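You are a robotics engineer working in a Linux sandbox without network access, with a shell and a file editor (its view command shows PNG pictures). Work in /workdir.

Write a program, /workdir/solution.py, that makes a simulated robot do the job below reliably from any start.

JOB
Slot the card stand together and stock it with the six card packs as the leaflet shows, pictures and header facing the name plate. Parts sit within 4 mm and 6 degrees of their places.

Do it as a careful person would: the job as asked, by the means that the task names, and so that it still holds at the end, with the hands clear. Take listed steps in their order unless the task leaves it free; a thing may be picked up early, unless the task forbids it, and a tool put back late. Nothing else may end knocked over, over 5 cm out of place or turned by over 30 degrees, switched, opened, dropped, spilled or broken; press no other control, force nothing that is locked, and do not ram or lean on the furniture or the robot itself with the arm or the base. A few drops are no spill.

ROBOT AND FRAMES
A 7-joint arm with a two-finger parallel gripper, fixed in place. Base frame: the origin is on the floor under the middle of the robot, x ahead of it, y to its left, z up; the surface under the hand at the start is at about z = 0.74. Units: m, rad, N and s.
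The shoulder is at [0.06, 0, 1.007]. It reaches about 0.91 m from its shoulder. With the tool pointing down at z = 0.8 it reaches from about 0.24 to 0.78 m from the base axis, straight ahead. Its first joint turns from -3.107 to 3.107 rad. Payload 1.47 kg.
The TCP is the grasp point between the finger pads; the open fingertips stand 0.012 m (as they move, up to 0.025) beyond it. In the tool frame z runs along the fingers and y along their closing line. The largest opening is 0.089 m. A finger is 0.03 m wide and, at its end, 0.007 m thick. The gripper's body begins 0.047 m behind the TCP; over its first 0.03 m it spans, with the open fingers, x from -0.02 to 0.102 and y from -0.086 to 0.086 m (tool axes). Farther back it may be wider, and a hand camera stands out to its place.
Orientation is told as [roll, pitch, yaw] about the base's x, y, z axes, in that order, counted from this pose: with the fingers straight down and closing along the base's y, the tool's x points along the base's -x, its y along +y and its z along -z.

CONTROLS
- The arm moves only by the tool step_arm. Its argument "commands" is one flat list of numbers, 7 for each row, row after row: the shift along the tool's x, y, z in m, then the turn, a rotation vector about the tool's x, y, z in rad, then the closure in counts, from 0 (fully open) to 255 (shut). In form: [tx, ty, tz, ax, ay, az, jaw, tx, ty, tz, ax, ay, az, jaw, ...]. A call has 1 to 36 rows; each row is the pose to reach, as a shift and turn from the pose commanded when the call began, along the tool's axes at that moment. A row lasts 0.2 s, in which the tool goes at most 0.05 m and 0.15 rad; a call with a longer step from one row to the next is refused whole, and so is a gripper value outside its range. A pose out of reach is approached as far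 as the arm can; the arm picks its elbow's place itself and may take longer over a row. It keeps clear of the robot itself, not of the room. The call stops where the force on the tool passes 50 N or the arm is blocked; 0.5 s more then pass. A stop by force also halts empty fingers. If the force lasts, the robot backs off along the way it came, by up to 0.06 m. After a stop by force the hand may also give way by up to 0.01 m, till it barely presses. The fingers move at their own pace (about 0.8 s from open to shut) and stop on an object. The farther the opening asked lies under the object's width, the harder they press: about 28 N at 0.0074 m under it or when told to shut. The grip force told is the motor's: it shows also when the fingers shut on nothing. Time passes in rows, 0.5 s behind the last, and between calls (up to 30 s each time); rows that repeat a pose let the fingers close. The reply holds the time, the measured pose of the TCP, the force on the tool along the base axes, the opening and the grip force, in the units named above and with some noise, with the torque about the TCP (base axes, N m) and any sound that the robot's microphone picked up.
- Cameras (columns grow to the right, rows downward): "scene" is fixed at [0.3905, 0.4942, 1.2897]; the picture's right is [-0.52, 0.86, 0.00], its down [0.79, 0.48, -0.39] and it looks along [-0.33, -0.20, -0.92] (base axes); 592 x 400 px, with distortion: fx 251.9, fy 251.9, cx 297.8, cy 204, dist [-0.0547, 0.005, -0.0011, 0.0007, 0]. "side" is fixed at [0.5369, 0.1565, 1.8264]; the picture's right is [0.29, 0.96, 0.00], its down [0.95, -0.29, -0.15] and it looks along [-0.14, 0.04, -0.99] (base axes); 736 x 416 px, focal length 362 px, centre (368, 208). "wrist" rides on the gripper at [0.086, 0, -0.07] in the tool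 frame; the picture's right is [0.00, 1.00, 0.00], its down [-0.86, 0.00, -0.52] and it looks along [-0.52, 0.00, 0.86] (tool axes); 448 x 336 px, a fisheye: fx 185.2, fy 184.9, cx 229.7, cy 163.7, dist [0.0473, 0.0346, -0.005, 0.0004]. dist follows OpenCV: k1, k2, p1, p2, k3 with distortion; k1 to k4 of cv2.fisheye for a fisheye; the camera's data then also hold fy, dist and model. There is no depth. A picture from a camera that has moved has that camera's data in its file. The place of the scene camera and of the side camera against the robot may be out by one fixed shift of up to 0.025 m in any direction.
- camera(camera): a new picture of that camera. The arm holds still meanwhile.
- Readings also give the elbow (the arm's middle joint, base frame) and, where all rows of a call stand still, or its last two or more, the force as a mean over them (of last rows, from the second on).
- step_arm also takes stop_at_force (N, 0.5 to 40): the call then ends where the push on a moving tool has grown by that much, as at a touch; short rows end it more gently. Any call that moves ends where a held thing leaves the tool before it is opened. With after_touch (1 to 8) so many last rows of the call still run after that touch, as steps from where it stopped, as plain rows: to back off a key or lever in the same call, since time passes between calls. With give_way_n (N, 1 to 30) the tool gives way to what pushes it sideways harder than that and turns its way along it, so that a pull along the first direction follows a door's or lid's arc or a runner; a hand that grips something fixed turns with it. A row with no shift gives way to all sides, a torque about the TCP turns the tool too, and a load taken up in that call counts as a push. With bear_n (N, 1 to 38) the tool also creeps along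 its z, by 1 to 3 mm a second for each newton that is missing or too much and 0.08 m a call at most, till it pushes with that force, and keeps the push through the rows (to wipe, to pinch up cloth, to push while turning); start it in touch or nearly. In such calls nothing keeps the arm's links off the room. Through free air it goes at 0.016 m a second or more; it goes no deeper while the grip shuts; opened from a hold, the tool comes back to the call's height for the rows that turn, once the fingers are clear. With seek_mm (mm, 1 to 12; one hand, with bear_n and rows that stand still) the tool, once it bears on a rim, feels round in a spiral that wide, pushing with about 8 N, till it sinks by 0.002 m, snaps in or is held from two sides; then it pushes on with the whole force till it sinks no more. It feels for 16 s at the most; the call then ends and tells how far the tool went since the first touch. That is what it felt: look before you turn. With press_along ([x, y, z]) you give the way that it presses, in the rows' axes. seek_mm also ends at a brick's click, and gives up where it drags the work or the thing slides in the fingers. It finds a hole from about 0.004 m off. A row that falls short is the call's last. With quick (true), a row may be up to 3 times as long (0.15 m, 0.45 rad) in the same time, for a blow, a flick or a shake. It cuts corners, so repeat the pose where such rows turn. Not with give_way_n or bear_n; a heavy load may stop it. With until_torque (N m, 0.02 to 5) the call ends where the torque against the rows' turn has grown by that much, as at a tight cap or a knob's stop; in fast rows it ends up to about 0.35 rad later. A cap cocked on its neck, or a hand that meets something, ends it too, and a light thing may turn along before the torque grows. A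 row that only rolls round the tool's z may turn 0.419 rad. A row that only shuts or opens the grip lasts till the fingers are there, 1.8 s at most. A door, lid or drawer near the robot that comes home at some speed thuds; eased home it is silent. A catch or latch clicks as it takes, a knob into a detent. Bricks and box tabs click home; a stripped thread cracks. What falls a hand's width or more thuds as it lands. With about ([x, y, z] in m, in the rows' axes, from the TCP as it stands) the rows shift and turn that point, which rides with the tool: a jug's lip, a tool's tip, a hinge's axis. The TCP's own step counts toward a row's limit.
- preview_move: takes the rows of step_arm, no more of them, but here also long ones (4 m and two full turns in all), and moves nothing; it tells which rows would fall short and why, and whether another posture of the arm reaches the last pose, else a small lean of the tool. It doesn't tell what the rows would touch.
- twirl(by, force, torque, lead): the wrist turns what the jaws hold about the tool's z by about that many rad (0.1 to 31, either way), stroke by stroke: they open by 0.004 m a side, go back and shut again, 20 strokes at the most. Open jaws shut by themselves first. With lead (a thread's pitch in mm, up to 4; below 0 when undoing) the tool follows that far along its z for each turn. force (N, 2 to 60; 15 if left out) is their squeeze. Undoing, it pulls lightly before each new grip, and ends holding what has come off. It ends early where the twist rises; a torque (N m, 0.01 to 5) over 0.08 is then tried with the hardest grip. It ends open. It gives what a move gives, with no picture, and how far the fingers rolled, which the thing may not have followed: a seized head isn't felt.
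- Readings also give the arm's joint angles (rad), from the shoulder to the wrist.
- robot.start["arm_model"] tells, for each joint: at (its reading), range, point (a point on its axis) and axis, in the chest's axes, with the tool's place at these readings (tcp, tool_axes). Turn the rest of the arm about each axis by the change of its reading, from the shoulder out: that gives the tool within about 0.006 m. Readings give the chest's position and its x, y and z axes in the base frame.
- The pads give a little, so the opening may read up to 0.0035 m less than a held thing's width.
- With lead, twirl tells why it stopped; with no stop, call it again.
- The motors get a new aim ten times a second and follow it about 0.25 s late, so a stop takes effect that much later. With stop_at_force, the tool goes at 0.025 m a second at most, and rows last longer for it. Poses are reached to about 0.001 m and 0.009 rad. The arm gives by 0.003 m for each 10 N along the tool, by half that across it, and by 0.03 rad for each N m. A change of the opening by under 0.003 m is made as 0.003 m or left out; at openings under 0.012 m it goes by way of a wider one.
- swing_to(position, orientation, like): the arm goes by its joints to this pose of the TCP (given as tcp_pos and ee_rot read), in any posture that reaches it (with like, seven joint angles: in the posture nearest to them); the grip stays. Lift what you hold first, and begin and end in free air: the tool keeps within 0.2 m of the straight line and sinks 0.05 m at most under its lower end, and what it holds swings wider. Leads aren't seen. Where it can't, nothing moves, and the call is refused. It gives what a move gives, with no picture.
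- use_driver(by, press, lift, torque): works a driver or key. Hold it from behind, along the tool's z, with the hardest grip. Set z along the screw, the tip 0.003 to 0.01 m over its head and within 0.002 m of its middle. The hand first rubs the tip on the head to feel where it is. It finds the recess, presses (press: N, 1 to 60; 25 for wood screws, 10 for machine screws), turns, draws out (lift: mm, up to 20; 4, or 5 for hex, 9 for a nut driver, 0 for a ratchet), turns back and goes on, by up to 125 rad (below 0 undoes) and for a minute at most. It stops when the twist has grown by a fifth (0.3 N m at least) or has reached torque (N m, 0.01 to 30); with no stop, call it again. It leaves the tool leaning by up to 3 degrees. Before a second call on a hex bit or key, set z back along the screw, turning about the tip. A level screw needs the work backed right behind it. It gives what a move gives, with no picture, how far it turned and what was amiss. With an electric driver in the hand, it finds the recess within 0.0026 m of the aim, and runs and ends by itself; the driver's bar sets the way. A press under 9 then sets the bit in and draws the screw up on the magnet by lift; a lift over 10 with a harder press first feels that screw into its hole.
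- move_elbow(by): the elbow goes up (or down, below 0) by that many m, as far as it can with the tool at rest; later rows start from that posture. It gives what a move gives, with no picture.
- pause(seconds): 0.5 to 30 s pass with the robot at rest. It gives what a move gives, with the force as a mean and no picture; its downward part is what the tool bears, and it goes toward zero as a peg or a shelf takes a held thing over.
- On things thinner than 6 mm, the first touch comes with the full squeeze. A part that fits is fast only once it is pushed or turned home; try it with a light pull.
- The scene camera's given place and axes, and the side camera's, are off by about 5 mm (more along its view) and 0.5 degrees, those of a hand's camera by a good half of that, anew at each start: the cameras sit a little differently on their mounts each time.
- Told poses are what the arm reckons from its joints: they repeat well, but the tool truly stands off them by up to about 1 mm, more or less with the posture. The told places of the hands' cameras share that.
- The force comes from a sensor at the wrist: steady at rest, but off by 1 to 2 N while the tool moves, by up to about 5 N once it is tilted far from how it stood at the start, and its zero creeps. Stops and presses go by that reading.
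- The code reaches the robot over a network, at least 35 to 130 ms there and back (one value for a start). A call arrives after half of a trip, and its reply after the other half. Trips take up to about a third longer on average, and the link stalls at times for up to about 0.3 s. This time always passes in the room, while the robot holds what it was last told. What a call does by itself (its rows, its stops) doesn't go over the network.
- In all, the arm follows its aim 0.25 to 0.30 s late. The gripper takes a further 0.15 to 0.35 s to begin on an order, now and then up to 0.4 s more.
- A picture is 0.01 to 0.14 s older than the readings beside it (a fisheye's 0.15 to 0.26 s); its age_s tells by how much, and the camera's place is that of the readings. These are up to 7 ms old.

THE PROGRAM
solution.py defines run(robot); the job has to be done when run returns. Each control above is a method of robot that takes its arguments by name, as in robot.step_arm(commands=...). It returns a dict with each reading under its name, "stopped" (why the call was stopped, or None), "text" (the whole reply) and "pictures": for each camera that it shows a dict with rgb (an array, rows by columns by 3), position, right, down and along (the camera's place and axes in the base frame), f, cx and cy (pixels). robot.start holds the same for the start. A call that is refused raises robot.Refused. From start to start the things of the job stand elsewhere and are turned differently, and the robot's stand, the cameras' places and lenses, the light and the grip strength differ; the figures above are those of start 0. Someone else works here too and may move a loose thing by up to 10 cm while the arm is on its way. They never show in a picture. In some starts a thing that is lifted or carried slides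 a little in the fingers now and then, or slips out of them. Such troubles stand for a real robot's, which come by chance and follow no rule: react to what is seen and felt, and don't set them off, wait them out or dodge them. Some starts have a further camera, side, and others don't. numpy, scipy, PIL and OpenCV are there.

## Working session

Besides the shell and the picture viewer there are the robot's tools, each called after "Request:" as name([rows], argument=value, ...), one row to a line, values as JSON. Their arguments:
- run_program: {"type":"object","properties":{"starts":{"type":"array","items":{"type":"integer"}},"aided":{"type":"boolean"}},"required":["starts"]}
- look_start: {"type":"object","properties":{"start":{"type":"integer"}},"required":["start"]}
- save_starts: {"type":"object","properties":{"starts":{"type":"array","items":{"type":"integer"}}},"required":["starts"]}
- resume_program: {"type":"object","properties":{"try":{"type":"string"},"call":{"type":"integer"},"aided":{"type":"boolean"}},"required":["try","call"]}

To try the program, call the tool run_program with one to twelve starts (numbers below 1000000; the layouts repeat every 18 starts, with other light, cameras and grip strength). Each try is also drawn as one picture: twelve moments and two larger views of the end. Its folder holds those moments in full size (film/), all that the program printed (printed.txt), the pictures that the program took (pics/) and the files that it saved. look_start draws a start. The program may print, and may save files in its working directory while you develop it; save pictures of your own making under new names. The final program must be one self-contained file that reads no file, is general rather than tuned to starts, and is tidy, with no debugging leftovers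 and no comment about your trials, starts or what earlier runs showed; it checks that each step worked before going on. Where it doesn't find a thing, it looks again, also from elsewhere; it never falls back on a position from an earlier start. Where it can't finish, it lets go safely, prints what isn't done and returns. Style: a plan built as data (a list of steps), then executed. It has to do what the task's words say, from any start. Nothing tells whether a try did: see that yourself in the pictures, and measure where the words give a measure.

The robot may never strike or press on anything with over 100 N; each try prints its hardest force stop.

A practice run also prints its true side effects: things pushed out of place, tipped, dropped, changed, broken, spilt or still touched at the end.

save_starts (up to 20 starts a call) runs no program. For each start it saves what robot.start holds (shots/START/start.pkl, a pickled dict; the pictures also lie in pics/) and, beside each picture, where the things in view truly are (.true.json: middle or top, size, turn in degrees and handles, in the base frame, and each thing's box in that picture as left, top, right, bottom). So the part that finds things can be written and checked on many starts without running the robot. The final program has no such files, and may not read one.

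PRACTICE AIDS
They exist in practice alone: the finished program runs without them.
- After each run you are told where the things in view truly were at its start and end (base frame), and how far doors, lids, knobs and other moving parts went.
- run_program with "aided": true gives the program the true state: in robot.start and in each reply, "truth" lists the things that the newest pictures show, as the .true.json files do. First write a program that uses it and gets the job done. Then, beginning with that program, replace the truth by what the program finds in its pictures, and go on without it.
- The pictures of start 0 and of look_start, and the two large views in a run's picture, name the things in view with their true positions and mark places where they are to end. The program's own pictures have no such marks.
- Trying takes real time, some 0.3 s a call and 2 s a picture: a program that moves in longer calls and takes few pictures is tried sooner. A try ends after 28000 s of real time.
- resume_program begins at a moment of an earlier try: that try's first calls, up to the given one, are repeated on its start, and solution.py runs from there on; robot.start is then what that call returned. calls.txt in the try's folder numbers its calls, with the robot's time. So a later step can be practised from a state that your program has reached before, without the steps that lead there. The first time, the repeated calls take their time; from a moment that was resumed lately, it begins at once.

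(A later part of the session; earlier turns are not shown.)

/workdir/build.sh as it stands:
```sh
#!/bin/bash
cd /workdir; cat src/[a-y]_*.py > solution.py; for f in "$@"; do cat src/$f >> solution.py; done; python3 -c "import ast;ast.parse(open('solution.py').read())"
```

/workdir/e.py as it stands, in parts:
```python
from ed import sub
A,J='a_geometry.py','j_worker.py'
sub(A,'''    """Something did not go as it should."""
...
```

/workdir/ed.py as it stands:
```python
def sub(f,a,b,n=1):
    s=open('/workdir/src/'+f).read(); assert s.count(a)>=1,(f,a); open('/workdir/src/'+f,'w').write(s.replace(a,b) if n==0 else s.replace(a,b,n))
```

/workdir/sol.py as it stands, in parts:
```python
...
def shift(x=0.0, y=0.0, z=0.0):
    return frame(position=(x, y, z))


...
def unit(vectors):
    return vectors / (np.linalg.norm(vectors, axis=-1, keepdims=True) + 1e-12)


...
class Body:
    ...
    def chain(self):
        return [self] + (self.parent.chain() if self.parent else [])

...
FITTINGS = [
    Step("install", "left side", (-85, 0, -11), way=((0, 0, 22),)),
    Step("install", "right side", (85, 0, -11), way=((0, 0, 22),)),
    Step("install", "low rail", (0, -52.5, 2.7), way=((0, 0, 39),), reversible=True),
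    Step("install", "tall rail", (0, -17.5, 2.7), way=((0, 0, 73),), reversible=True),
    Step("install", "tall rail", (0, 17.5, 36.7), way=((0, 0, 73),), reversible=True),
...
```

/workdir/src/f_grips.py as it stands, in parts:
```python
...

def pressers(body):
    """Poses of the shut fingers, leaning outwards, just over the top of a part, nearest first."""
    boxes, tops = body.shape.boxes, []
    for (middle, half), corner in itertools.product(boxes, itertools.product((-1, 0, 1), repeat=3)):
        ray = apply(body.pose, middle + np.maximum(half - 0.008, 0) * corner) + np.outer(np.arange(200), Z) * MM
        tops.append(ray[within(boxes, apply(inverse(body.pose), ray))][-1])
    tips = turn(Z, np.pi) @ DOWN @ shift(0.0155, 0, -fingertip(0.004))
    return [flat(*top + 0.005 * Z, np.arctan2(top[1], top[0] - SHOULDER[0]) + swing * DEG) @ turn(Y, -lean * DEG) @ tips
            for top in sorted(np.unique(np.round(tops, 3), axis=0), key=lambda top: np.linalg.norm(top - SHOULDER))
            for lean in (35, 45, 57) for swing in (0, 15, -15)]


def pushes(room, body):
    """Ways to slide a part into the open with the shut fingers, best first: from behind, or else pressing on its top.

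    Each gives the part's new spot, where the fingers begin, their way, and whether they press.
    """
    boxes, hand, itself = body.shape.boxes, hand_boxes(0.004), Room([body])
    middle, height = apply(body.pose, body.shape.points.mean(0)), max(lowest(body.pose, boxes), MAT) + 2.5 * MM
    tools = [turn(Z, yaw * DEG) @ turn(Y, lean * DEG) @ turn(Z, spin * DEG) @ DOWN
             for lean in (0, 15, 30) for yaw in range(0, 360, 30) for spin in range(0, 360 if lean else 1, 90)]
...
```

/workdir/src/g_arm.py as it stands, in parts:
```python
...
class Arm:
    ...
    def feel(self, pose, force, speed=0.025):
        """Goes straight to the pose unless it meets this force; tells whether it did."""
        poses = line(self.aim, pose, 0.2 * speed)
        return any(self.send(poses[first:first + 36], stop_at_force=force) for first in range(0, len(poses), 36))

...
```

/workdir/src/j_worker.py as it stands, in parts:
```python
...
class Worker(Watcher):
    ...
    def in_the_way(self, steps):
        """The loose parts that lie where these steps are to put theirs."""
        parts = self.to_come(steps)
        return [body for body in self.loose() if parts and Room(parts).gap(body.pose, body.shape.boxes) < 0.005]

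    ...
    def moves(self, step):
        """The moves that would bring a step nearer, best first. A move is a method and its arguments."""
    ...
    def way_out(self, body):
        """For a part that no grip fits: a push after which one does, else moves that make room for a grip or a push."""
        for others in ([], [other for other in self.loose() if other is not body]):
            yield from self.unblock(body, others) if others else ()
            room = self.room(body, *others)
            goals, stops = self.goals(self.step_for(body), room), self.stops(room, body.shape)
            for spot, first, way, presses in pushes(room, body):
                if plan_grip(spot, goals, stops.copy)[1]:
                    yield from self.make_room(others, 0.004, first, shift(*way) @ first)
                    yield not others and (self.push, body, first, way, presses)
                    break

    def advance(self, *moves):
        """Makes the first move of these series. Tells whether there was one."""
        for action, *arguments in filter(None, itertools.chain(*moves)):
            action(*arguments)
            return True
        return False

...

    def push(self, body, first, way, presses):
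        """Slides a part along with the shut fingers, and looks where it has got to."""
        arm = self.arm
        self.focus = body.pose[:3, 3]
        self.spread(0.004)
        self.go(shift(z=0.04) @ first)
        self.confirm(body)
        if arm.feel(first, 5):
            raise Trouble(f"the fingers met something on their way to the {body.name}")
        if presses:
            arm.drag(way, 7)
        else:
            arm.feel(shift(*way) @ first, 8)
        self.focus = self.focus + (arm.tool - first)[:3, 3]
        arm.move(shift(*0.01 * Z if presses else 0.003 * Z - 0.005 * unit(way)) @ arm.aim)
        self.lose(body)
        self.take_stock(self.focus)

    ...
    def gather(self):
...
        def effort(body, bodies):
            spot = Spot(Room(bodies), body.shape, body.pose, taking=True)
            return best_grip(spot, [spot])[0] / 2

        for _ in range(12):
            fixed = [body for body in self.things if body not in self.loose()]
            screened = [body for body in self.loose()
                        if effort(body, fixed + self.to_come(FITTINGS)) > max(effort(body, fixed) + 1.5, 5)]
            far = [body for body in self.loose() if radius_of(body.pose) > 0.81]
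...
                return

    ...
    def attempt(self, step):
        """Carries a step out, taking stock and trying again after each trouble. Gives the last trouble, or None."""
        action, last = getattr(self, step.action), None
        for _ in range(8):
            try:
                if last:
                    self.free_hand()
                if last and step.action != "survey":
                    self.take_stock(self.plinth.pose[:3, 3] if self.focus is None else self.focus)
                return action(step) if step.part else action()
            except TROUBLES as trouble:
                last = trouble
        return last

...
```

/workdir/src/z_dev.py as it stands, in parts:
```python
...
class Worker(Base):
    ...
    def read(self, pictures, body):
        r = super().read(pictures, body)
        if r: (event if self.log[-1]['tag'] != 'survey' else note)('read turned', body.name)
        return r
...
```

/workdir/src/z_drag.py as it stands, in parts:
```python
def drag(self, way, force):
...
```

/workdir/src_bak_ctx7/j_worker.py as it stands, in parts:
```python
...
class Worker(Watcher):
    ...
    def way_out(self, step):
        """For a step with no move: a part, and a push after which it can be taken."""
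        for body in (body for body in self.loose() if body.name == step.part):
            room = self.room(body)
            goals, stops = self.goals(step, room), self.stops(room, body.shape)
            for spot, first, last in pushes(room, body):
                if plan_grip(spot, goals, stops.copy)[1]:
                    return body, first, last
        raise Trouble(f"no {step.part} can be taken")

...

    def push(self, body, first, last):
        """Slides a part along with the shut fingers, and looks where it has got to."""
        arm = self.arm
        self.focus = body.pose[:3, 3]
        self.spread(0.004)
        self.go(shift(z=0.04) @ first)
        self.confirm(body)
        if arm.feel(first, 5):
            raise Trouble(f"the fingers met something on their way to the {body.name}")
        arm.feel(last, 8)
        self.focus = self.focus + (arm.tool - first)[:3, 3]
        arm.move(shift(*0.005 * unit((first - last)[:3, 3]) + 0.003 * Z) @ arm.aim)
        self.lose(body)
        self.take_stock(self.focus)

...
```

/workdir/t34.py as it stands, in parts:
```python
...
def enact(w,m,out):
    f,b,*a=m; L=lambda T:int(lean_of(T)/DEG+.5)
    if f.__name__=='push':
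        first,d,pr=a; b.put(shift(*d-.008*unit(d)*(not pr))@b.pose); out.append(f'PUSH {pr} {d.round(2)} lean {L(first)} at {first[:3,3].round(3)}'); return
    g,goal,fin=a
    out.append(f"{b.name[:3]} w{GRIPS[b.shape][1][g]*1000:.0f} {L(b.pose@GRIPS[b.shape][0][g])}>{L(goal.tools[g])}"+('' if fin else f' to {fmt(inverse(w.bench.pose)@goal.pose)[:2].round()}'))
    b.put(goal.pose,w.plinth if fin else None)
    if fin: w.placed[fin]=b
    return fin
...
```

Request:
run_program(starts=[71], aided=true)

```text
start 71: the program ran to its end; ended at 139 s after 63 calls; force stops 0; side effects: none; picture: runs/034_start71/film.png
truly, at the start (base frame, m): stand plinth middle [0.554, 0.123, 0.755], turned 143.0 degrees; stepped side middle [0.393, 0.348, 0.824], turned -133.0 degrees; stepped side middle [0.436, 0.393, 0.824], turned -133.0 degrees; low rail middle [0.3, 0.249, 0.771], turned -43.0 degrees; tall rail middle [0.331, 0.282, 0.788], turned -43.0 degrees; tall rail middle [0.361, 0.315, 0.788], turned -43.0 degrees; header panel middle [0.471, 0.431, 0.814], turned -43.0 degrees; divided shelf middle [0.801, 0.051, 0.772], turned -43.0 degrees; strawberry card pack middle [0.684, -0.015, 0.784], turned -128.0 degrees; strawberry card pack middle [0.79, -0.157, 0.784], turned -145.0 degrees; divided shelf middle [0.926, 0.04, 0.772], turned 116.0 degrees; sunflower card pack middle [0.766, -0.02, 0.784], turned -12.0 degrees; sunflower card pack middle [0.62, -0.053, 0.784], turned -47.0 degrees; divided shelf middle [0.634, 0.251, 0.772], turned 133.0 degrees; rose card pack middle [0.762, -0.117, 0.784], turned -137.0 degrees; rose card pack middle [0.68, -0.111, 0.784], turned 30.0 degrees
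truly, at the end (base frame, m): stand plinth middle [0.554, 0.123, 0.755], turned 143.0 degrees; stepped side middle [0.393, 0.348, 0.824], turned -133.0 degrees; stepped side middle [0.436, 0.393, 0.824], turned -133.0 degrees; low rail middle [0.3, 0.249, 0.771], turned -43.0 degrees; tall rail middle [0.331, 0.282, 0.788], turned -43.0 degrees; tall rail middle [0.361, 0.315, 0.788], turned -43.0 degrees; header panel middle [0.471, 0.431, 0.814], turned -43.0 degrees; divided shelf middle [0.801, 0.051, 0.772], turned -43.0 degrees; strawberry card pack middle [0.684, -0.015, 0.784], turned -128.0 degrees; strawberry card pack middle [0.79, -0.157, 0.784], turned -145.0 degrees; divided shelf middle [0.922, 0.039, 0.772], turned 113.0 degrees; sunflower card pack middle [0.766, -0.02, 0.784], turned -12.0 degrees; sunflower card pack middle [0.62, -0.053, 0.784], turned -47.0 degrees; divided shelf middle [0.634, 0.251, 0.772], turned 133.0 degrees; rose card pack middle [0.762, -0.117, 0.784], turned -137.0 degrees; rose card pack middle [0.68, -0.111, 0.784], turned 30.0 degrees
hover [888.4 103.3 786.1] -0.3 0.6 -0.5 None
[0.926, 0.04, 0.772]
True
touch [889.6 103.  778.6] 0.0 0.5 0.5 stopped in row 4: the force on the tool changed by as much a
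press [889.6 102.6 778.1] -1.5 0.1 4.7 None
go [880.1 105.3 778. ] 0.0 0.7 0.7 stopped in row 3: the held thing left the tool; the commande
go [864.3 111.  777.6] -0.4 0.6 -0.7 None
go [849.1 117.  778.3] -0.1 0.6 -0.3 None
[0.926, 0.04, 0.772]
up [848.6 117.2 798.2] -0.2 0.5 -0.5 None
way [-0.05  0.02  0.  ] moved [ 0.  0. -0.] turn 180
hover [888.7 102.4 784. ] -0.1 0.7 -0.3 None
[0.926, 0.04, 0.772]
True
touch [888.2 102.3 778.8] 0.0 0.3 0.4 stopped in row 3: the force on the tool changed by as much a
bear [873.2 107.8 775.4] -0.7 -0.3 3.2 None
bear [866.7 111.1 773.9] -0.1 1.2 0.8 stopped in row 4: the held thing left the tool; the commande
bear [855.1 114.9 774. ] 2.9 -0.1 6.3 None
[0.922, 0.039, 0.772]
up [851.6 116.5 786. ] -0.4 1.0 0.1 None
way [-0.05  0.02  0.  ] moved [-0. -0.  0.] turn 177
push shelf -47.0 17.1 0.0 True lean 35; lose shelf; push shelf -47.0 17.1 0.0 True lean 35; lose shelf
```

```bash
cd /workdir && cat > e1.py <<'E'
from ed import *
s=open('/workdir/src/f_grips.py').read(); old=open('/workdir/src_bak_ctx7/f_grips.py').read()
s=s[:s.index('def pressers(')]+old[old.index('def pushes('):]
open('/workdir/src/f_grips.py','w').write(s)
open('/workdir/src/g_arm.py','w').write(open('/workdir/src_bak_ctx7/g_arm.py').read())
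open('/workdir/src/z_dev.py','w').write(open('/workdir/src_bak_ctx7/z_dev.py').read())
sub('j_worker.py','def push(self, body, first, way, presses):','def push(self, body, first, last):')
sub('j_worker.py','''        if presses:
            arm.drag(way, 7)
        else:
            arm.feel(shift(*way) @ first, 8)
''','''        arm.feel(last, 8)
''')
sub('j_worker.py','''shift(*0.01 * Z if presses else 0.003 * Z - 0.005 * unit(way)) @ arm.aim''','''shift(*0.005 * unit((first - last)[:3, 3]) + 0.003 * Z) @ arm.aim''')
sub('j_worker.py','for spot, first, way, presses in pushes','for spot, first, last in pushes')
sub('j_worker.py','0.004, first, shift(*way) @ first)','0.004, first, last)')
sub('j_worker.py','(self.push, body, first, way, presses)','(self.push, body, first, last)')
sub('j_worker.py','''            if not self.advance(map(self.aside, self.in_the_way(FITTINGS) + screened + far), *map(self.way_out, far)):''',
'''            if not self.advance(map(self.aside, self.in_the_way(FITTINGS) + screened + far)):''')
sub('j_worker.py','''    def advance(self, *moves):
        """Makes the first move of these series. Tells whether there was one."""
        for action, *arguments in filter(None, itertools.chain(*moves)):''','''    def advance(self, moves):
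        """Makes the first of these moves. Tells whether there was one."""
        for action, *arguments in filter(None, moves):''')
sub('j_worker.py','''        for _ in range(12):
            fixed''','''        for _ in range(8):
            fixed''')
s=open('/workdir/t34.py').read()
s=s.replace("first,d,pr=a; b.put","first,last=a; d=(last-first)[:3,3]; pr=False; b.put")
open('/workdir/t34.py','w').write(s)
E
python e1.py; rm src/z_drag.py; diff src_bak_ctx7/j_worker.py src/j_worker.py | head -150; awk 'length>120 {print FILENAME": "FNR}' src/[a-y]_*.py; (python t34.py 5 "[6,7,8,9,10,11,12,13,14,2]" > o1.txt & python t34.py 6 "[0,1,3,4,6,7,8,10,12,14]" > o2.txt; wait); cat o1.txt o2.txt | cut -c1-230
```

```text
43c43
<         return [stop for stop in stops if all(stop[0].itself.gap(*space) > 0.01 for space in keep_off)]
---
>         return [stop for stop in stops if all(stop[0].itself.gap(*space) > 0.018 for space in keep_off)]
49a50,52
>     def step_for(self, body):
>         return next(step for step in FITTINGS if step.part == body.name and step not in self.placed)
> 
52,53c55
<         step = next(step for step in FITTINGS if step.part == body.name and step not in self.placed)
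<         start = self.start(body)
---
>         step, start = self.step_for(body), self.start(body)
60c62
<         return goal and (body, grip, goal, None)
---
>         return goal and (self.shift_part, body, grip, goal, None)
63,66c65
<         """The moves that would bring a step nearer, best first.
< 
<         A move is a part, a grip, where to put the part, and the step if that completes it.
<         """
---
>         """The moves that would bring a step nearer, best first. A move is a method and its arguments."""
78c77
<             yield goal and (body, grip, goal, step if goal in goals else None)
---
>             yield goal and (self.shift_part, body, grip, goal, step if goal in goals else None)
80c79
<             near = apart(body.pose, other.pose)[0] < 0.25
---
>             near = apart(body.pose, other.pose)[0] < 0.3
82,89c81
<                 freed = self.start(body, other)
<                 grip, goal = plan_grip(freed, self.goals(step, freed.room), lambda: self.stops(freed.room, body.shape))
<                 if goal:
<                     hand = hand_boxes(opening(GRIPS[body.shape][1][grip]))
<                     yield self.aside(other, (freed.tools[grip], hand), (goal.tools[grip], hand))
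< 
<     def way_out(self, step):
<         """For a step with no move: a part, and a push after which it can be taken."""
---
>                 yield from self.unblock(body, [other])
91,92c83,105
<             room = self.room(body)
<             goals, stops = self.goals(step, room), self.stops(room, body.shape)
---
>             yield from self.way_out(body)
> 
>     def make_room(self, others, width, *tools):
>         """Moves that take some of these parts out of the space that hand and arm need at these poses."""
>         spaces = [space for tool in tools for space in [(tool, hand_boxes(width)), *arm_links(tool)]]
>         return (self.aside(other, *spaces) for other in others
>                 if min(Room([other]).gap(*space) for space in spaces) < 0.014)
> 
>     def unblock(self, body, others):
>         """Moves that make room for a grip which would fit a part if it were not for these others."""
>         freed = self.start(body, *others)
>         goals = self.goals(self.step_for(body), freed.room)
>         grip, goal = plan_grip(freed, goals, lambda: self.stops(freed.room, body.shape))
>         if goal:
>             tools = freed.tools[grip], freed.tools[grip] @ STAND_OFF, goal.tools[grip]
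>             yield from self.make_room(others, opening(GRIPS[body.shape][1][grip]), *tools)
> 
>     def way_out(self, body):
>         """For a part that no grip fits: a push after which one does, else moves that make room for a grip or a push."""
>         for others in ([], [other for other in self.loose() if other is not body]):
>             yield from self.unblock(body, others) if others else ()
>             room = self.room(body, *others)
>             goals, stops = self.goals(self.step_for(body), room), self.stops(room, body.shape)
95,96c108,117
<                     return body, first, last
<         raise Trouble(f"no {step.part} can be taken")
---
>                     yield from self.make_room(others, 0.004, first, last)
>                     yield not others and (self.push, body, first, last)
>                     break
> 
>     def advance(self, moves):
>         """Makes the first of these moves. Tells whether there was one."""
>         for action, *arguments in filter(None, moves):
>             action(*arguments)
>             return True
>         return False
233c254
<         """Fetches the loose parts that will be hard to get at once the stand is up."""
---
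>         """Fetches the loose parts that lie at the edge of the arm's reach or will be screened by the stand."""
242,243c263,264
<             move = next(filter(None, map(self.aside, self.in_the_way(FITTINGS) + screened)), None)
<             if move is None:
---
>             far = [body for body in self.loose() if radius_of(body.pose) > 0.81]
>             if not self.advance(map(self.aside, self.in_the_way(FITTINGS) + screened + far)):
245d265
<             self.shift_part(*move)
253,257c273,274
<             move = next(filter(None, self.moves(due)), None)
<             if move:
<                 self.shift_part(*move)
<             else:
<                 self.push(*self.way_out(due))
---
>             if not self.advance(self.moves(due)):
>                 raise Trouble(f"no {due.part} can be taken")
{'l': 626, 'r': 626, 'low': 558, 'tall': 582, 'head': 434, 'shelf': 1220, 'pack': 2224}
12 shelf [153. -70.  14.] [ 0. -1.  0.] ['she w4 0>0 to [-305.  128.]', 'she w4 65>25'] 12s
12 shelf [ 178. -102.   47.] [-0.5  0.  -0.8] ['she w4 0>0'] 15s
15 shelf [-127.  -85.   47.] [-0.5  0.  -0.8] ['FAIL'] 97s
13 rose pack [327. -50.  10.] [0. 1. 0.] ['ros w76 15>15 to [320. -30.]', 'ros w76 30>60 to [-117.   -1.]', 'ros w76 0>0'] 28s
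3 rose pack [192.   1.  10.] [0. 1. 0.] ['ros w76 0>0 to [-295.  120.]', 'ros w76 28>62 to [-133.   30.]', 'ros w76 0>0'] 45s
3 sunflower pack [258. -60.  10.] [ 0. -1.  0.] ['sun w76 0>0 to [-295.  120.]', 'sun w76 28>62 to [-293.  121.]', 'sun w76 0>0'] 28s
13 sunflower pack [  50. -245.   10.] [0. 1. 0.] ['sun w76 15>15 to [ 320. -150.]', 'sun w76 28>62 to [-42.  14.]', 'sun w76 0>0'] 33s
10 strawberry pack [  99. -131.   10.] [0. 1. 0.] ['str w76 15>15 to [110. -15.]', 'str w76 28>62 to [111. -17.]', 'str w76 0>0'] 32s
15 strawberry pack [ 251. -197.   10.] [ 0. -1.  0.] ['str w76 30>60 to [ 198. -104.]', 'str w76 0>0'] 19s
11 low rail [-129.  -15.    2.] [0. 1. 0.] ['low w38 0>0 to [-294.  126.]', 'low w38 26>64 to [-231. -233.]', 'low w5 60>30'] 3s
{'l': 626, 'r': 626, 'low': 558, 'tall': 582, 'head': 434, 'shelf': 1220, 'pack': 2224}
8 left side [-186. -122.    2.] [1. 0. 0.] ['lef w5 45>45 to [ -70. -188.]', 'lef w22 35>55'] 2s
16 right side [-287.  139.   10.] [1. 0. 0.] ['rig w76 12>12 to [ 31. -53.]', 'rig w42 55>35 to [-322.  -93.]', 'rig w5 60>30 to [-250.  -93.]', 'rig w5 0>0'] 6s
2 tall rail [-121. -236.    2.] [ 0. -1.  0.] ['tal w72 55>35 to [-214. -233.]', 'tal w5 60>30'] 2s
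6 tall rail [-93. -20.   2.] [ 0. -1.  0.] ['tal w72 35>55 to [-214. -233.]', 'tal w5 60>30'] 2s
6 shelf [ 101. -111.   47.] [-0.5  0.  -0.8] ['she w4 15>15'] 14s
11 shelf [ 82. -67.  47.] [-0.5  0.  -0.8] ['she w4 0>0'] 16s
6 shelf [-53. -22.  47.] [-0.5  0.  -0.8] ['she w4 62>60 to [-287.  125.]', 'she w4 65>25'] 11s
14 rose pack [190. -48.  10.] [0. 1. 0.] ['ros w76 15>15 to [-100.    0.]', 'ros w76 28>62 to [-103.    0.]', 'ros w76 0>0'] 39s
3 sunflower pack [ 229. -232.   10.] [0. 1. 0.] ['sun w76 35>55 to [202. -16.]', 'sun w76 0>0'] 19s
15 strawberry pack [ 164. -242.   10.] [0. 1. 0.] ['str w76 0>0 to [200. -15.]', 'str w76 28>62 to [201. -17.]', 'str w76 0>0'] 51s
```

```bash
cd /workdir && ./build.sh && cp solution.py final_v1.py && rm -rf src_bak_ctx7b && cp -r src src_bak_ctx7b && python -c "import solution; print(len(solution.PLAN), solution.TROUBLES)" && wc -l solution.py && awk 'length>120' solution.py | wc -l && grep -nE "truth|pickle|open\(|print\(|DETAIL|[Ss]tart [0-9]" solution.py | grep -v "open_to" ; sed -n 1,30p solution.py; python - <<'E'
import ast,re
s=open('/workdir/solution.py').read(); t=ast.parse(s)
names=[n.name for n in ast.walk(t) if isinstance(n,(ast.FunctionDef,ast.ClassDef))]+[x.id for n in t.body if isinstance(n,ast.Assign) for g in n.targets for x in ast.walk(g) if isinstance(x,ast.Name)]
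print('unused:',[n for n in set(names) if len(re.findall(r'\b'+n+r'\b',s))<2])
E
```

```text
18 (<class 'solution.Trouble'>, <class 'ArithmeticError'>, <class 'LookupError'>, <class 'ValueError'>)
2049 solution.py
0
2044:            print(f"Stopped at: {step.action} {step.part}".strip() + f", because {trouble}.")
2049:    print("Not in place: " + ", ".join(undone) if undone else "The stand is built and stocked.")
"""Slots the card stand together and stocks it with the six card packs.

The hand's camera finds every part by fitting its known shape to the pictures. PLAN lists the steps in the leaflet's
order. For each one a Worker picks a grip and a free way, measures the part in the fingers against the stand, lowers it
by feel and checks where it ended. After any trouble it looks again and plans anew from what it sees.
"""
import contextlib
import functools
import itertools
from collections import namedtuple

import cv2
import numpy as np
from scipy.ndimage import distance_transform_edt
from scipy.spatial.transform import Rotation

MM = 0.001
DEG = np.pi / 180
X, Y, Z = np.eye(3)


class Trouble(Exception):
    """Something did not go as it should."""


# Pictures that make no sense can also upset the arithmetic.
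TROUBLES = Trouble, ArithmeticError, LookupError, ValueError


# ---------------------------------------------------------------- poses
unused: ['run']
```

Request:
run_program(starts=[100,101,102,103,104,105,106,107,108,109])

```text
start 100: the program ran to its end; ended at 835 s after 412 calls; force stops 0; side effects: none; picture: runs/035_start100/film.png
truly, at the start (base frame, m): stand plinth middle [0.437, 0.243, 0.755], turned -129.0 degrees; stepped side middle [0.324, 0.421, 0.824], turned -134.0 degrees; stepped side middle [0.367, 0.465, 0.824], turned -134.0 degrees; low rail middle [0.229, 0.323, 0.771], turned -44.0 degrees; tall rail middle [0.26, 0.355, 0.788], turned -44.0 degrees; tall rail middle [0.292, 0.387, 0.788], turned -44.0 degrees; header panel middle [0.403, 0.502, 0.814], turned -44.0 degrees; divided shelf middle [0.727, 0.118, 0.772], turned -44.0 degrees; strawberry card pack middle [0.598, 0.054, 0.784], turned -74.0 degrees; strawberry card pack middle [0.699, -0.126, 0.783], turned 102.0 degrees; divided shelf middle [0.869, 0.179, 0.772], turned 75.0 degrees; sunflower card pack middle [0.737, 0.026, 0.784], turned -55.0 degrees; sunflower card pack middle [0.531, -0.017, 0.784], turned -27.0 degrees; divided shelf middle [0.59, 0.335, 0.772], turned -44.0 degrees; rose card pack middle [0.635, 0.109, 0.784], turned -41.0 degrees; rose card pack middle [0.714, -0.042, 0.784], turned 102.0 degrees
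truly, at the end (base frame, m): stand plinth middle [0.438, 0.243, 0.755], turned -129.0 degrees; stepped side middle [0.49, 0.305, 0.825], turned -129.0 degrees; stepped side middle [0.387, 0.18, 0.825], turned -129.0 degrees; low rail middle [0.398, 0.276, 0.786], turned -129.0 degrees; tall rail middle [0.425, 0.254, 0.803], turned -129.0 degrees; tall rail middle [0.452, 0.231, 0.837], turned -129.0 degrees; header panel middle [0.479, 0.209, 0.897], turned -129.0 degrees; divided shelf middle [0.466, 0.221, 0.864], turned -129.0 degrees; strawberry card pack middle [0.384, 0.232, 0.813], turned -130.0 degrees; strawberry card pack middle [0.439, 0.299, 0.813], turned -130.0 degrees; divided shelf middle [0.412, 0.265, 0.796], turned -130.0 degrees; sunflower card pack middle [0.411, 0.209, 0.847], turned -129.0 degrees; sunflower card pack middle [0.466, 0.277, 0.847], turned -130.0 degrees; divided shelf middle [0.44, 0.243, 0.83], turned 51.0 degrees; rose card pack middle [0.492, 0.255, 0.881], turned -130.0 degrees; rose card pack middle [0.438, 0.188, 0.881], turned -130.0 degrees
The stand is built and stocked.

start 101: the program ran to its end; ended at 665 s after 314 calls; force stops 0; side effects: none; picture: runs/035_start101/film.png
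truly, at the start (base frame, m): stand plinth middle [0.493, 0.207, 0.755], turned -138.0 degrees; stepped side middle [0.371, 0.399, 0.824], turned -134.0 degrees; stepped side middle [0.414, 0.443, 0.824], turned -134.0 degrees; low rail middle [0.276, 0.301, 0.771], turned -44.0 degrees; tall rail middle [0.307, 0.333, 0.788], turned -44.0 degrees; tall rail middle [0.339, 0.365, 0.788], turned -44.0 degrees; header panel middle [0.45, 0.48, 0.814], turned -44.0 degrees; divided shelf middle [0.797, 0.093, 0.772], turned 125.0 degrees; strawberry card pack middle [0.636, 0.04, 0.784], turned -41.0 degrees; strawberry card pack middle [0.634, -0.113, 0.784], turned -38.0 degrees; divided shelf middle [0.801, 0.178, 0.772], turned 140.0 degrees; sunflower card pack middle [0.771, 0.023, 0.784], turned -41.0 degrees; sunflower card pack middle [0.591, -0.006, 0.784], turned -48.0 degrees; divided shelf middle [0.663, 0.293, 0.772], turned 132.0 degrees; rose card pack middle [0.699, 0.075, 0.784], turned -112.0 degrees; rose card pack middle [0.813, -0.064, 0.784], turned -65.0 degrees
truly, at the end (base frame, m): stand plinth middle [0.493, 0.207, 0.755], turned -138.0 degrees; stepped side middle [0.554, 0.26, 0.825], turned -138.0 degrees; stepped side middle [0.432, 0.153, 0.825], turned -138.0 degrees; low rail middle [0.458, 0.246, 0.786], turned 42.0 degrees; tall rail middle [0.482, 0.219, 0.803], turned -138.0 degrees; tall rail middle [0.505, 0.193, 0.837], turned 42.0 degrees; header panel middle [0.528, 0.167, 0.897], turned -138.0 degrees; divided shelf middle [0.517, 0.18, 0.864], turned 42.0 degrees; strawberry card pack middle [0.503, 0.261, 0.813], turned -138.0 degrees; strawberry card pack middle [0.438, 0.203, 0.813], turned -138.0 degrees;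 divided shelf middle [0.494, 0.206, 0.83], turned 42.0 degrees; sunflower card pack middle [0.461, 0.178, 0.847], turned -139.0 degrees; sunflower card pack middle [0.525, 0.235, 0.847], turned -138.0 degrees; divided shelf middle [0.47, 0.232, 0.796], turned -138.0 degrees; rose card pack middle [0.484, 0.152, 0.881], turned -138.0 degrees; rose card pack middle [0.548, 0.21, 0.881], turned -138.0 degrees
The stand is built and stocked.

start 102: the program ran to its end; ended at 773 s after 393 calls; force stops 0; side effects: none; picture: runs/035_start102/film.png
truly, at the start (base frame, m): stand plinth middle [0.371, 0.22, 0.755], turned 84.0 degrees; stepped side middle [0.231, 0.446, 0.824], turned -135.0 degrees; stepped side middle [0.275, 0.489, 0.824], turned -135.0 degrees; low rail middle [0.134, 0.349, 0.771], turned -45.0 degrees; tall rail middle [0.166, 0.381, 0.788], turned -45.0 degrees; tall rail middle [0.198, 0.413, 0.788], turned -45.0 degrees; header panel middle [0.312, 0.526, 0.814], turned -45.0 degrees; divided shelf middle [0.628, 0.136, 0.772], turned -45.0 degrees; strawberry card pack middle [0.49, 0.083, 0.784], turned -42.0 degrees; strawberry card pack middle [0.534, -0.075, 0.784], turned -149.0 degrees; divided shelf middle [0.717, 0.053, 0.772], turned 47.0 degrees; sunflower card pack middle [0.769, 0.197, 0.784], turned -129.0 degrees; sunflower card pack middle [0.606, 0.06, 0.784], turned -64.0 degrees; divided shelf middle [0.495, 0.355, 0.772], turned -45.0 degrees; rose card pack middle [0.636, 0.215, 0.784], turned 142.0 degrees; rose card pack middle [0.699, 0.137, 0.784], turned -28.0 degrees
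truly, at the end (base frame, m): stand plinth middle [0.372, 0.22, 0.755], turned 84.0 degrees; stepped side middle [0.363, 0.139, 0.825], turned 84.0 degrees; stepped side middle [0.379, 0.301, 0.825], turned 84.0 degrees; low rail middle [0.424, 0.215, 0.786], turned 84.0 degrees; tall rail middle [0.388, 0.218, 0.803], turned -96.0 degrees; tall rail middle [0.354, 0.222, 0.837], turned -96.0 degrees; header panel middle [0.319, 0.225, 0.897], turned 84.0 degrees; divided shelf middle [0.336, 0.224, 0.864], turned 84.0 degrees; strawberry card pack middle [0.412, 0.26, 0.813], turned 84.0 degrees; strawberry card pack middle [0.402, 0.173, 0.813], turned 85.0 degrees; divided shelf middle [0.371, 0.22, 0.83], turned 84.0 degrees; sunflower card pack middle [0.376, 0.263, 0.847], turned 84.0 degrees; sunflower card pack middle [0.367, 0.177, 0.847], turned 84.0 degrees; divided shelf middle [0.406, 0.216, 0.796], turned -95.0 degrees; rose card pack middle [0.333, 0.181, 0.881], turned 84.0 degrees; rose card pack middle [0.342, 0.266, 0.881], turned 84.0 degrees
The stand is built and stocked.

start 103: the program ran to its end; ended at 1242 s after 501 calls; force stops 0; side effects: none; picture: runs/035_start103/film.png
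truly, at the start (base frame, m): stand plinth middle [0.464, 0.346, 0.755], turned 153.0 degrees; stepped side middle [0.301, 0.538, 0.824], turned -132.0 degrees; stepped side middle [0.342, 0.584, 0.824], turned -132.0 degrees; low rail middle [0.209, 0.437, 0.771], turned -42.0 degrees; tall rail middle [0.239, 0.47, 0.788], turned -42.0 degrees; tall rail middle [0.269, 0.504, 0.788], turned -42.0 degrees; header panel middle [0.377, 0.622, 0.814], turned -42.0 degrees; divided shelf middle [0.714, 0.25, 0.772], turned -42.0 degrees; strawberry card pack middle [0.625, 0.194, 0.784], turned -128.0 degrees; strawberry card pack middle [0.554, 0.066, 0.784], turned -50.0 degrees; divided shelf middle [0.758, 0.298, 0.772], turned -42.0 degrees; sunflower card pack middle [0.856, 0.28, 0.784], turned -32.0 degrees; sunflower card pack middle [0.535, 0.142, 0.784], turned -46.0 degrees; divided shelf middle [0.595, 0.446, 0.772], turned 118.0 degrees; rose card pack middle [0.718, 0.168, 0.784], turned -76.0 degrees; rose card pack middle [0.678, 0.014, 0.784], turned -143.0 degrees
truly, at the end (base frame, m): stand plinth middle [0.464, 0.346, 0.755], turned 153.0 degrees; stepped side middle [0.536, 0.309, 0.825], turned 153.0 degrees; stepped side middle [0.391, 0.382, 0.825], turned 153.0 degrees; low rail middle [0.488, 0.392, 0.786], turned -27.0 degrees; tall rail middle [0.471, 0.361, 0.803], turned 153.0 degrees; tall rail middle [0.456, 0.33, 0.837], turned -27.0 degrees; header panel middle [0.44, 0.299, 0.897], turned 153.0 degrees; divided shelf middle [0.463, 0.346, 0.83], turned 153.0 degrees; strawberry card pack middle [0.441, 0.398, 0.813], turned 153.0 degrees; strawberry card pack middle [0.518, 0.357, 0.813], turned 153.0 degrees; divided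 shelf middle [0.448, 0.314, 0.864], turned 154.0 degrees; sunflower card pack middle [0.425, 0.365, 0.847], turned 153.0 degrees; sunflower card pack middle [0.502, 0.326, 0.847], turned 153.0 degrees; divided shelf middle [0.479, 0.376, 0.796], turned -27.0 degrees; rose card pack middle [0.409, 0.335, 0.881], turned 153.0 degrees; rose card pack middle [0.486, 0.294, 0.881], turned 153.0 degrees
The stand is built and stocked.

start 104: the program ran to its end; ended at 643 s after 322 calls; force stops 0; side effects: none; picture: runs/035_start104/film.png
truly, at the start (base frame, m): stand plinth middle [0.544, 0.152, 0.755], turned -32.0 degrees; stepped side middle [0.392, 0.38, 0.824], turned -134.0 degrees; stepped side middle [0.435, 0.425, 0.824], turned -134.0 degrees; low rail middle [0.297, 0.282, 0.771], turned -44.0 degrees; tall rail middle [0.328, 0.314, 0.788], turned -44.0 degrees; tall rail middle [0.36, 0.347, 0.788], turned -44.0 degrees; header panel middle [0.47, 0.462, 0.814], turned -44.0 degrees; divided shelf middle [0.796, 0.08, 0.772], turned -44.0 degrees; strawberry card pack middle [0.66, 0.024, 0.784], turned -41.0 degrees; strawberry card pack middle [0.698, -0.102, 0.784], turned -48.0 degrees; divided shelf middle [0.916, 0.113, 0.772], turned -32.0 degrees; sunflower card pack middle [0.657, -0.115, 0.784], turned 137.0 degrees; sunflower card pack middle [0.615, -0.023, 0.784], turned -48.0 degrees; divided shelf middle [0.658, 0.296, 0.772], turned -44.0 degrees; rose card pack middle [0.726, 0.057, 0.784], turned 97.0 degrees; rose card pack middle [0.781, -0.048, 0.784], turned -51.0 degrees
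truly, at the end (base frame, m): stand plinth middle [0.544, 0.152, 0.755], turned -32.0 degrees; stepped side middle [0.476, 0.195, 0.825], turned -32.0 degrees; stepped side middle [0.613, 0.109, 0.825], turned -32.0 degrees; low rail middle [0.517, 0.108, 0.786], turned 148.0 degrees; tall rail middle [0.535, 0.138, 0.803], turned -32.0 degrees; tall rail middle [0.554, 0.168, 0.837], turned 148.0 degrees; header panel middle [0.572, 0.197, 0.897], turned -32.0 degrees; divided shelf middle [0.545, 0.153, 0.83], turned -32.0 degrees; strawberry card pack middle [0.489, 0.144, 0.813], turned -32.0 degrees; strawberry card pack middle [0.563, 0.099, 0.813], turned -32.0 degrees; divided shelf middle [0.564, 0.183, 0.864], turned -32.0 degrees; sunflower card pack middle [0.582, 0.129, 0.847], turned -32.0 degrees; sunflower card pack middle [0.508, 0.176, 0.847], turned -32.0 degrees; divided shelf middle [0.527, 0.123, 0.796], turned -32.0 degrees; rose card pack middle [0.527, 0.205, 0.881], turned -32.0 degrees; rose card pack middle [0.6, 0.159, 0.881], turned -32.0 degrees
The stand is built and stocked.

start 105: the program ran to its end; ended at 980 s after 441 calls; force stops 0; side effects: none; picture: runs/035_start105/film.png
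truly, at the start (base frame, m): stand plinth middle [0.442, 0.134, 0.755], turned 45.0 degrees; stepped side middle [0.299, 0.389, 0.824], turned -135.0 degrees; stepped side middle [0.342, 0.433, 0.824], turned -135.0 degrees; low rail middle [0.203, 0.292, 0.771], turned -45.0 degrees; tall rail middle [0.235, 0.324, 0.788], turned -45.0 degrees; tall rail middle [0.266, 0.356, 0.788], turned -45.0 degrees; header panel middle [0.379, 0.47, 0.814], turned -45.0 degrees; divided shelf middle [0.7, 0.084, 0.772], turned -45.0 degrees; strawberry card pack middle [0.563, 0.029, 0.784], turned -42.0 degrees; strawberry card pack middle [0.561, -0.082, 0.784], turned -157.0 degrees; divided shelf middle [0.834, 0.154, 0.772], turned 4.0 degrees; sunflower card pack middle [0.661, -0.077, 0.784], turned 155.0 degrees; sunflower card pack middle [0.517, -0.017, 0.784], turned -49.0 degrees; divided shelf middle [0.564, 0.302, 0.772], turned -45.0 degrees; rose card pack middle [0.621, 0.05, 0.784], turned -82.0 degrees; rose card pack middle [0.626, -0.15, 0.784], turned 103.0 degrees
truly, at the end (base frame, m): stand plinth middle [0.442, 0.134, 0.755], turned 45.0 degrees; stepped side middle [0.385, 0.077, 0.825], turned 45.0 degrees; stepped side middle [0.499, 0.192, 0.825], turned 45.0 degrees; low rail middle [0.479, 0.097, 0.786], turned -135.0 degrees; tall rail middle [0.454, 0.122, 0.803], turned -135.0 degrees; tall rail middle [0.429, 0.147, 0.837], turned -135.0 degrees; header panel middle [0.405, 0.171, 0.897], turned 45.0 degrees; divided shelf middle [0.417, 0.16, 0.864], turned 45.0 degrees; strawberry card pack middle [0.436, 0.079, 0.813], turned 45.0 degrees; strawberry card pack middle [0.498, 0.139, 0.813], turned 45.0 degrees; divided shelf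 middle [0.466, 0.11, 0.796], turned 45.0 degrees; sunflower card pack middle [0.411, 0.103, 0.847], turned 45.0 degrees; sunflower card pack middle [0.472, 0.165, 0.847], turned 45.0 degrees; divided shelf middle [0.441, 0.135, 0.83], turned -135.0 degrees; rose card pack middle [0.447, 0.19, 0.881], turned 45.0 degrees; rose card pack middle [0.386, 0.129, 0.881], turned 45.0 degrees
The stand is built and stocked.

start 106: the program ran to its end; ended at 937 s after 400 calls; force stops 0; side effects: none; picture: runs/035_start106/film.png
truly, at the start (base frame, m): stand plinth middle [0.524, -0.015, 0.755], turned -90.0 degrees; stepped side middle [0.543, 0.235, 0.824], turned 180.0 degrees; stepped side middle [0.605, 0.234, 0.824], turned 180.0 degrees; low rail middle [0.406, 0.236, 0.771], turned -90.0 degrees; tall rail middle [0.451, 0.235, 0.788], turned -90.0 degrees; tall rail middle [0.496, 0.235, 0.788], turned -90.0 degrees; header panel middle [0.656, 0.234, 0.814], turned -90.0 degrees; divided shelf middle [0.614, -0.297, 0.772], turned 89.0 degrees; strawberry card pack middle [0.471, -0.237, 0.784], turned 95.0 degrees; strawberry card pack middle [0.42, -0.453, 0.75], turned -10.0 degrees; divided shelf middle [0.667, -0.266, 0.772], turned -90.0 degrees; sunflower card pack middle [0.541, -0.292, 0.784], turned -159.0 degrees; sunflower card pack middle [0.38, -0.296, 0.784], turned 103.0 degrees; divided shelf middle [0.664, -0.016, 0.772], turned -90.0 degrees; rose card pack middle [0.425, -0.257, 0.784], turned 95.0 degrees; rose card pack middle [0.551, -0.456, 0.75], turned -172.0 degrees
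truly, at the end (base frame, m): stand plinth middle [0.525, -0.015, 0.755], turned -90.0 degrees; stepped side middle [0.526, 0.066, 0.825], turned -91.0 degrees; stepped side middle [0.524, -0.096, 0.825], turned -91.0 degrees; low rail middle [0.473, -0.015, 0.786], turned -90.0 degrees; tall rail middle [0.508, -0.015, 0.803], turned 89.0 degrees; tall rail middle [0.543, -0.015, 0.837], turned 90.0 degrees; header panel middle [0.578, -0.016, 0.897], turned -91.0 degrees; divided shelf middle [0.526, -0.015, 0.83], turned -91.0 degrees; strawberry card pack middle [0.49, 0.029, 0.813], turned -90.0 degrees; strawberry card pack middle [0.489, -0.058, 0.813], turned -90.0 degrees; divided shelf middle [0.56, -0.015, 0.864], turned -91.0 degrees; sunflower card pack middle [0.525, -0.059, 0.847], turned -91.0 degrees; sunflower card pack middle [0.525, 0.028, 0.847], turned -90.0 degrees; divided shelf middle [0.491, -0.014, 0.796], turned 89.0 degrees; rose card pack middle [0.56, 0.028, 0.881], turned -90.0 degrees; rose card pack middle [0.56, -0.059, 0.881], turned -90.0 degrees
The stand is built and stocked.

start 107: the program ran to its end; ended at 833 s after 442 calls; force stops 0; side effects: none; picture: runs/035_start107/film.png
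truly, at the start (base frame, m): stand plinth middle [0.554, 0.123, 0.755], turned 143.0 degrees; stepped side middle [0.393, 0.348, 0.824], turned -133.0 degrees; stepped side middle [0.436, 0.393, 0.824], turned -133.0 degrees; low rail middle [0.3, 0.249, 0.771], turned -43.0 degrees; tall rail middle [0.331, 0.282, 0.788], turned -43.0 degrees; tall rail middle [0.361, 0.315, 0.788], turned -43.0 degrees; header panel middle [0.471, 0.431, 0.814], turned -43.0 degrees; divided shelf middle [0.801, 0.051, 0.772], turned -43.0 degrees; strawberry card pack middle [0.684, -0.015, 0.784], turned -128.0 degrees; strawberry card pack middle [0.79, -0.157, 0.784], turned -145.0 degrees; divided shelf middle [0.926, 0.04, 0.772], turned 116.0 degrees; sunflower card pack middle [0.766, -0.02, 0.784], turned -12.0 degrees; sunflower card pack middle [0.62, -0.053, 0.784], turned -47.0 degrees; divided shelf middle [0.634, 0.251, 0.772], turned 133.0 degrees; rose card pack middle [0.762, -0.117, 0.784], turned -137.0 degrees; rose card pack middle [0.68, -0.111, 0.784], turned 30.0 degrees
truly, at the end (base frame, m): stand plinth middle [0.555, 0.123, 0.755], turned 143.0 degrees; stepped side middle [0.619, 0.074, 0.825], turned 143.0 degrees; stepped side middle [0.49, 0.171, 0.825], turned 143.0 degrees; low rail middle [0.586, 0.164, 0.786], turned 143.0 degrees; tall rail middle [0.565, 0.136, 0.803], turned 143.0 degrees; tall rail middle [0.544, 0.108, 0.837], turned 143.0 degrees; header panel middle [0.522, 0.081, 0.897], turned 143.0 degrees; divided shelf middle [0.554, 0.122, 0.83], turned 143.0 degrees; strawberry card pack middle [0.542, 0.178, 0.813], turned 142.0 degrees; strawberry card pack middle [0.611, 0.124, 0.813], turned 142.0 degrees; divided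 shelf middle [0.533, 0.094, 0.864], turned -37.0 degrees; sunflower card pack middle [0.52, 0.149, 0.847], turned 143.0 degrees; sunflower card pack middle [0.589, 0.097, 0.847], turned 143.0 degrees; divided shelf middle [0.575, 0.149, 0.796], turned 143.0 degrees; rose card pack middle [0.499, 0.121, 0.881], turned 143.0 degrees; rose card pack middle [0.568, 0.068, 0.881], turned 143.0 degrees
The stand is built and stocked.

start 108: the program ran to its end; ended at 739 s after 349 calls; force stops 0; side effects: none; picture: runs/035_start108/film.png
truly, at the start (base frame, m): stand plinth middle [0.458, 0.323, 0.755], turned 149.0 degrees; stepped side middle [0.274, 0.508, 0.824], turned -135.0 degrees; stepped side middle [0.318, 0.552, 0.824], turned -135.0 degrees; low rail middle [0.178, 0.411, 0.771], turned -45.0 degrees; tall rail middle [0.21, 0.443, 0.788], turned -45.0 degrees; tall rail middle [0.241, 0.475, 0.788], turned -45.0 degrees; header panel middle [0.354, 0.589, 0.814], turned -45.0 degrees; divided shelf middle [0.675, 0.202, 0.772], turned -45.0 degrees; strawberry card pack middle [0.537, 0.148, 0.784], turned -42.0 degrees; strawberry card pack middle [0.574, 0.021, 0.784], turned -49.0 degrees; divided shelf middle [0.807, 0.273, 0.772], turned 7.0 degrees; sunflower card pack middle [0.665, 0.114, 0.784], turned -42.0 degrees; sunflower card pack middle [0.653, 0.047, 0.784], turned -71.0 degrees; divided shelf middle [0.539, 0.42, 0.772], turned -45.0 degrees; rose card pack middle [0.583, 0.195, 0.784], turned -42.0 degrees; rose card pack middle [0.581, -0.047, 0.784], turned -58.0 degrees
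truly, at the end (base frame, m): stand plinth middle [0.458, 0.323, 0.755], turned 149.0 degrees; stepped side middle [0.527, 0.281, 0.825], turned 149.0 degrees; stepped side middle [0.389, 0.364, 0.825], turned 149.0 degrees; low rail middle [0.485, 0.368, 0.786], turned -31.0 degrees; tall rail middle [0.467, 0.337, 0.803], turned -31.0 degrees; tall rail middle [0.449, 0.307, 0.837], turned -31.0 degrees; header panel middle [0.431, 0.278, 0.897], turned 149.0 degrees; divided shelf middle [0.439, 0.293, 0.864], turned 149.0 degrees; strawberry card pack middle [0.513, 0.329, 0.813], turned 149.0 degrees; strawberry card pack middle [0.439, 0.375, 0.813], turned 149.0 degrees; divided shelf middle [0.476, 0.352, 0.796], turned 149.0 degrees; sunflower card pack middle [0.495, 0.3, 0.847], turned 149.0 degrees; sunflower card pack middle [0.421, 0.345, 0.847], turned 149.0 degrees; divided shelf middle [0.457, 0.322, 0.83], turned -31.0 degrees; rose card pack middle [0.403, 0.315, 0.881], turned 149.0 degrees; rose card pack middle [0.477, 0.271, 0.881], turned 149.0 degrees
The stand is built and stocked.

start 109: the program ran to its end; ended at 585 s after 260 calls; force stops 0; side effects: none; picture: runs/035_start109/film.png
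truly, at the start (base frame, m): stand plinth middle [0.249, 0.343, 0.755], turned -141.0 degrees; stepped side middle [0.088, 0.597, 0.824], turned -131.0 degrees; stepped side middle [0.129, 0.644, 0.824], turned -131.0 degrees; low rail middle [-0.002, 0.494, 0.771], turned -41.0 degrees; tall rail middle [0.027, 0.528, 0.788], turned -41.0 degrees; tall rail middle [0.057, 0.562, 0.788], turned -41.0 degrees; header panel middle [0.162, 0.682, 0.814], turned -41.0 degrees; divided shelf middle [0.514, 0.302, 0.772], turned -38.0 degrees; strawberry card pack middle [0.371, 0.253, 0.784], turned -38.0 degrees; strawberry card pack middle [0.448, 0.076, 0.784], turned 82.0 degrees; divided shelf middle [0.588, 0.32, 0.772], turned -46.0 degrees; sunflower card pack middle [0.474, 0.241, 0.784], turned -125.0 degrees; sunflower card pack middle [0.34, 0.178, 0.784], turned -13.0 degrees; divided shelf middle [0.349, 0.566, 0.772], turned -40.0 degrees; rose card pack middle [0.536, 0.172, 0.784], turned 120.0 degrees; rose card pack middle [0.612, 0.392, 0.784], turned 148.0 degrees
truly, at the end (base frame, m): stand plinth middle [0.249, 0.343, 0.755], turned -141.0 degrees; stepped side middle [0.312, 0.394, 0.825], turned -141.0 degrees; stepped side middle [0.187, 0.292, 0.825], turned -141.0 degrees; low rail middle [0.216, 0.384, 0.786], turned 39.0 degrees; tall rail middle [0.238, 0.357, 0.803], turned 39.0 degrees; tall rail middle [0.26, 0.33, 0.837], turned 39.0 degrees; header panel middle [0.167, 0.702, 0.765], turned -79.0 degrees; divided shelf middle [0.514, 0.302, 0.772], turned -38.0 degrees; strawberry card pack middle [0.371, 0.253, 0.784], turned -38.0 degrees; strawberry card pack middle [0.448, 0.076, 0.784], turned 82.0 degrees; divided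 shelf middle [0.588, 0.32, 0.772], turned -46.0 degrees; sunflower card pack middle [0.474, 0.241, 0.784], turned -125.0 degrees; sunflower card pack middle [0.34, 0.178, 0.784], turned -13.0 degrees; divided shelf middle [0.349, 0.566, 0.772], turned -40.0 degrees; rose card pack middle [0.536, 0.172, 0.784], turned 120.0 degrees; rose card pack middle [0.612, 0.392, 0.784], turned 148.0 degrees
Stopped at: install header, because no header can be taken.
Not in place: header, shelf, shelf, shelf, rose pack, rose pack, sunflower pack, sunflower pack, strawberry pack, strawberry pack
```

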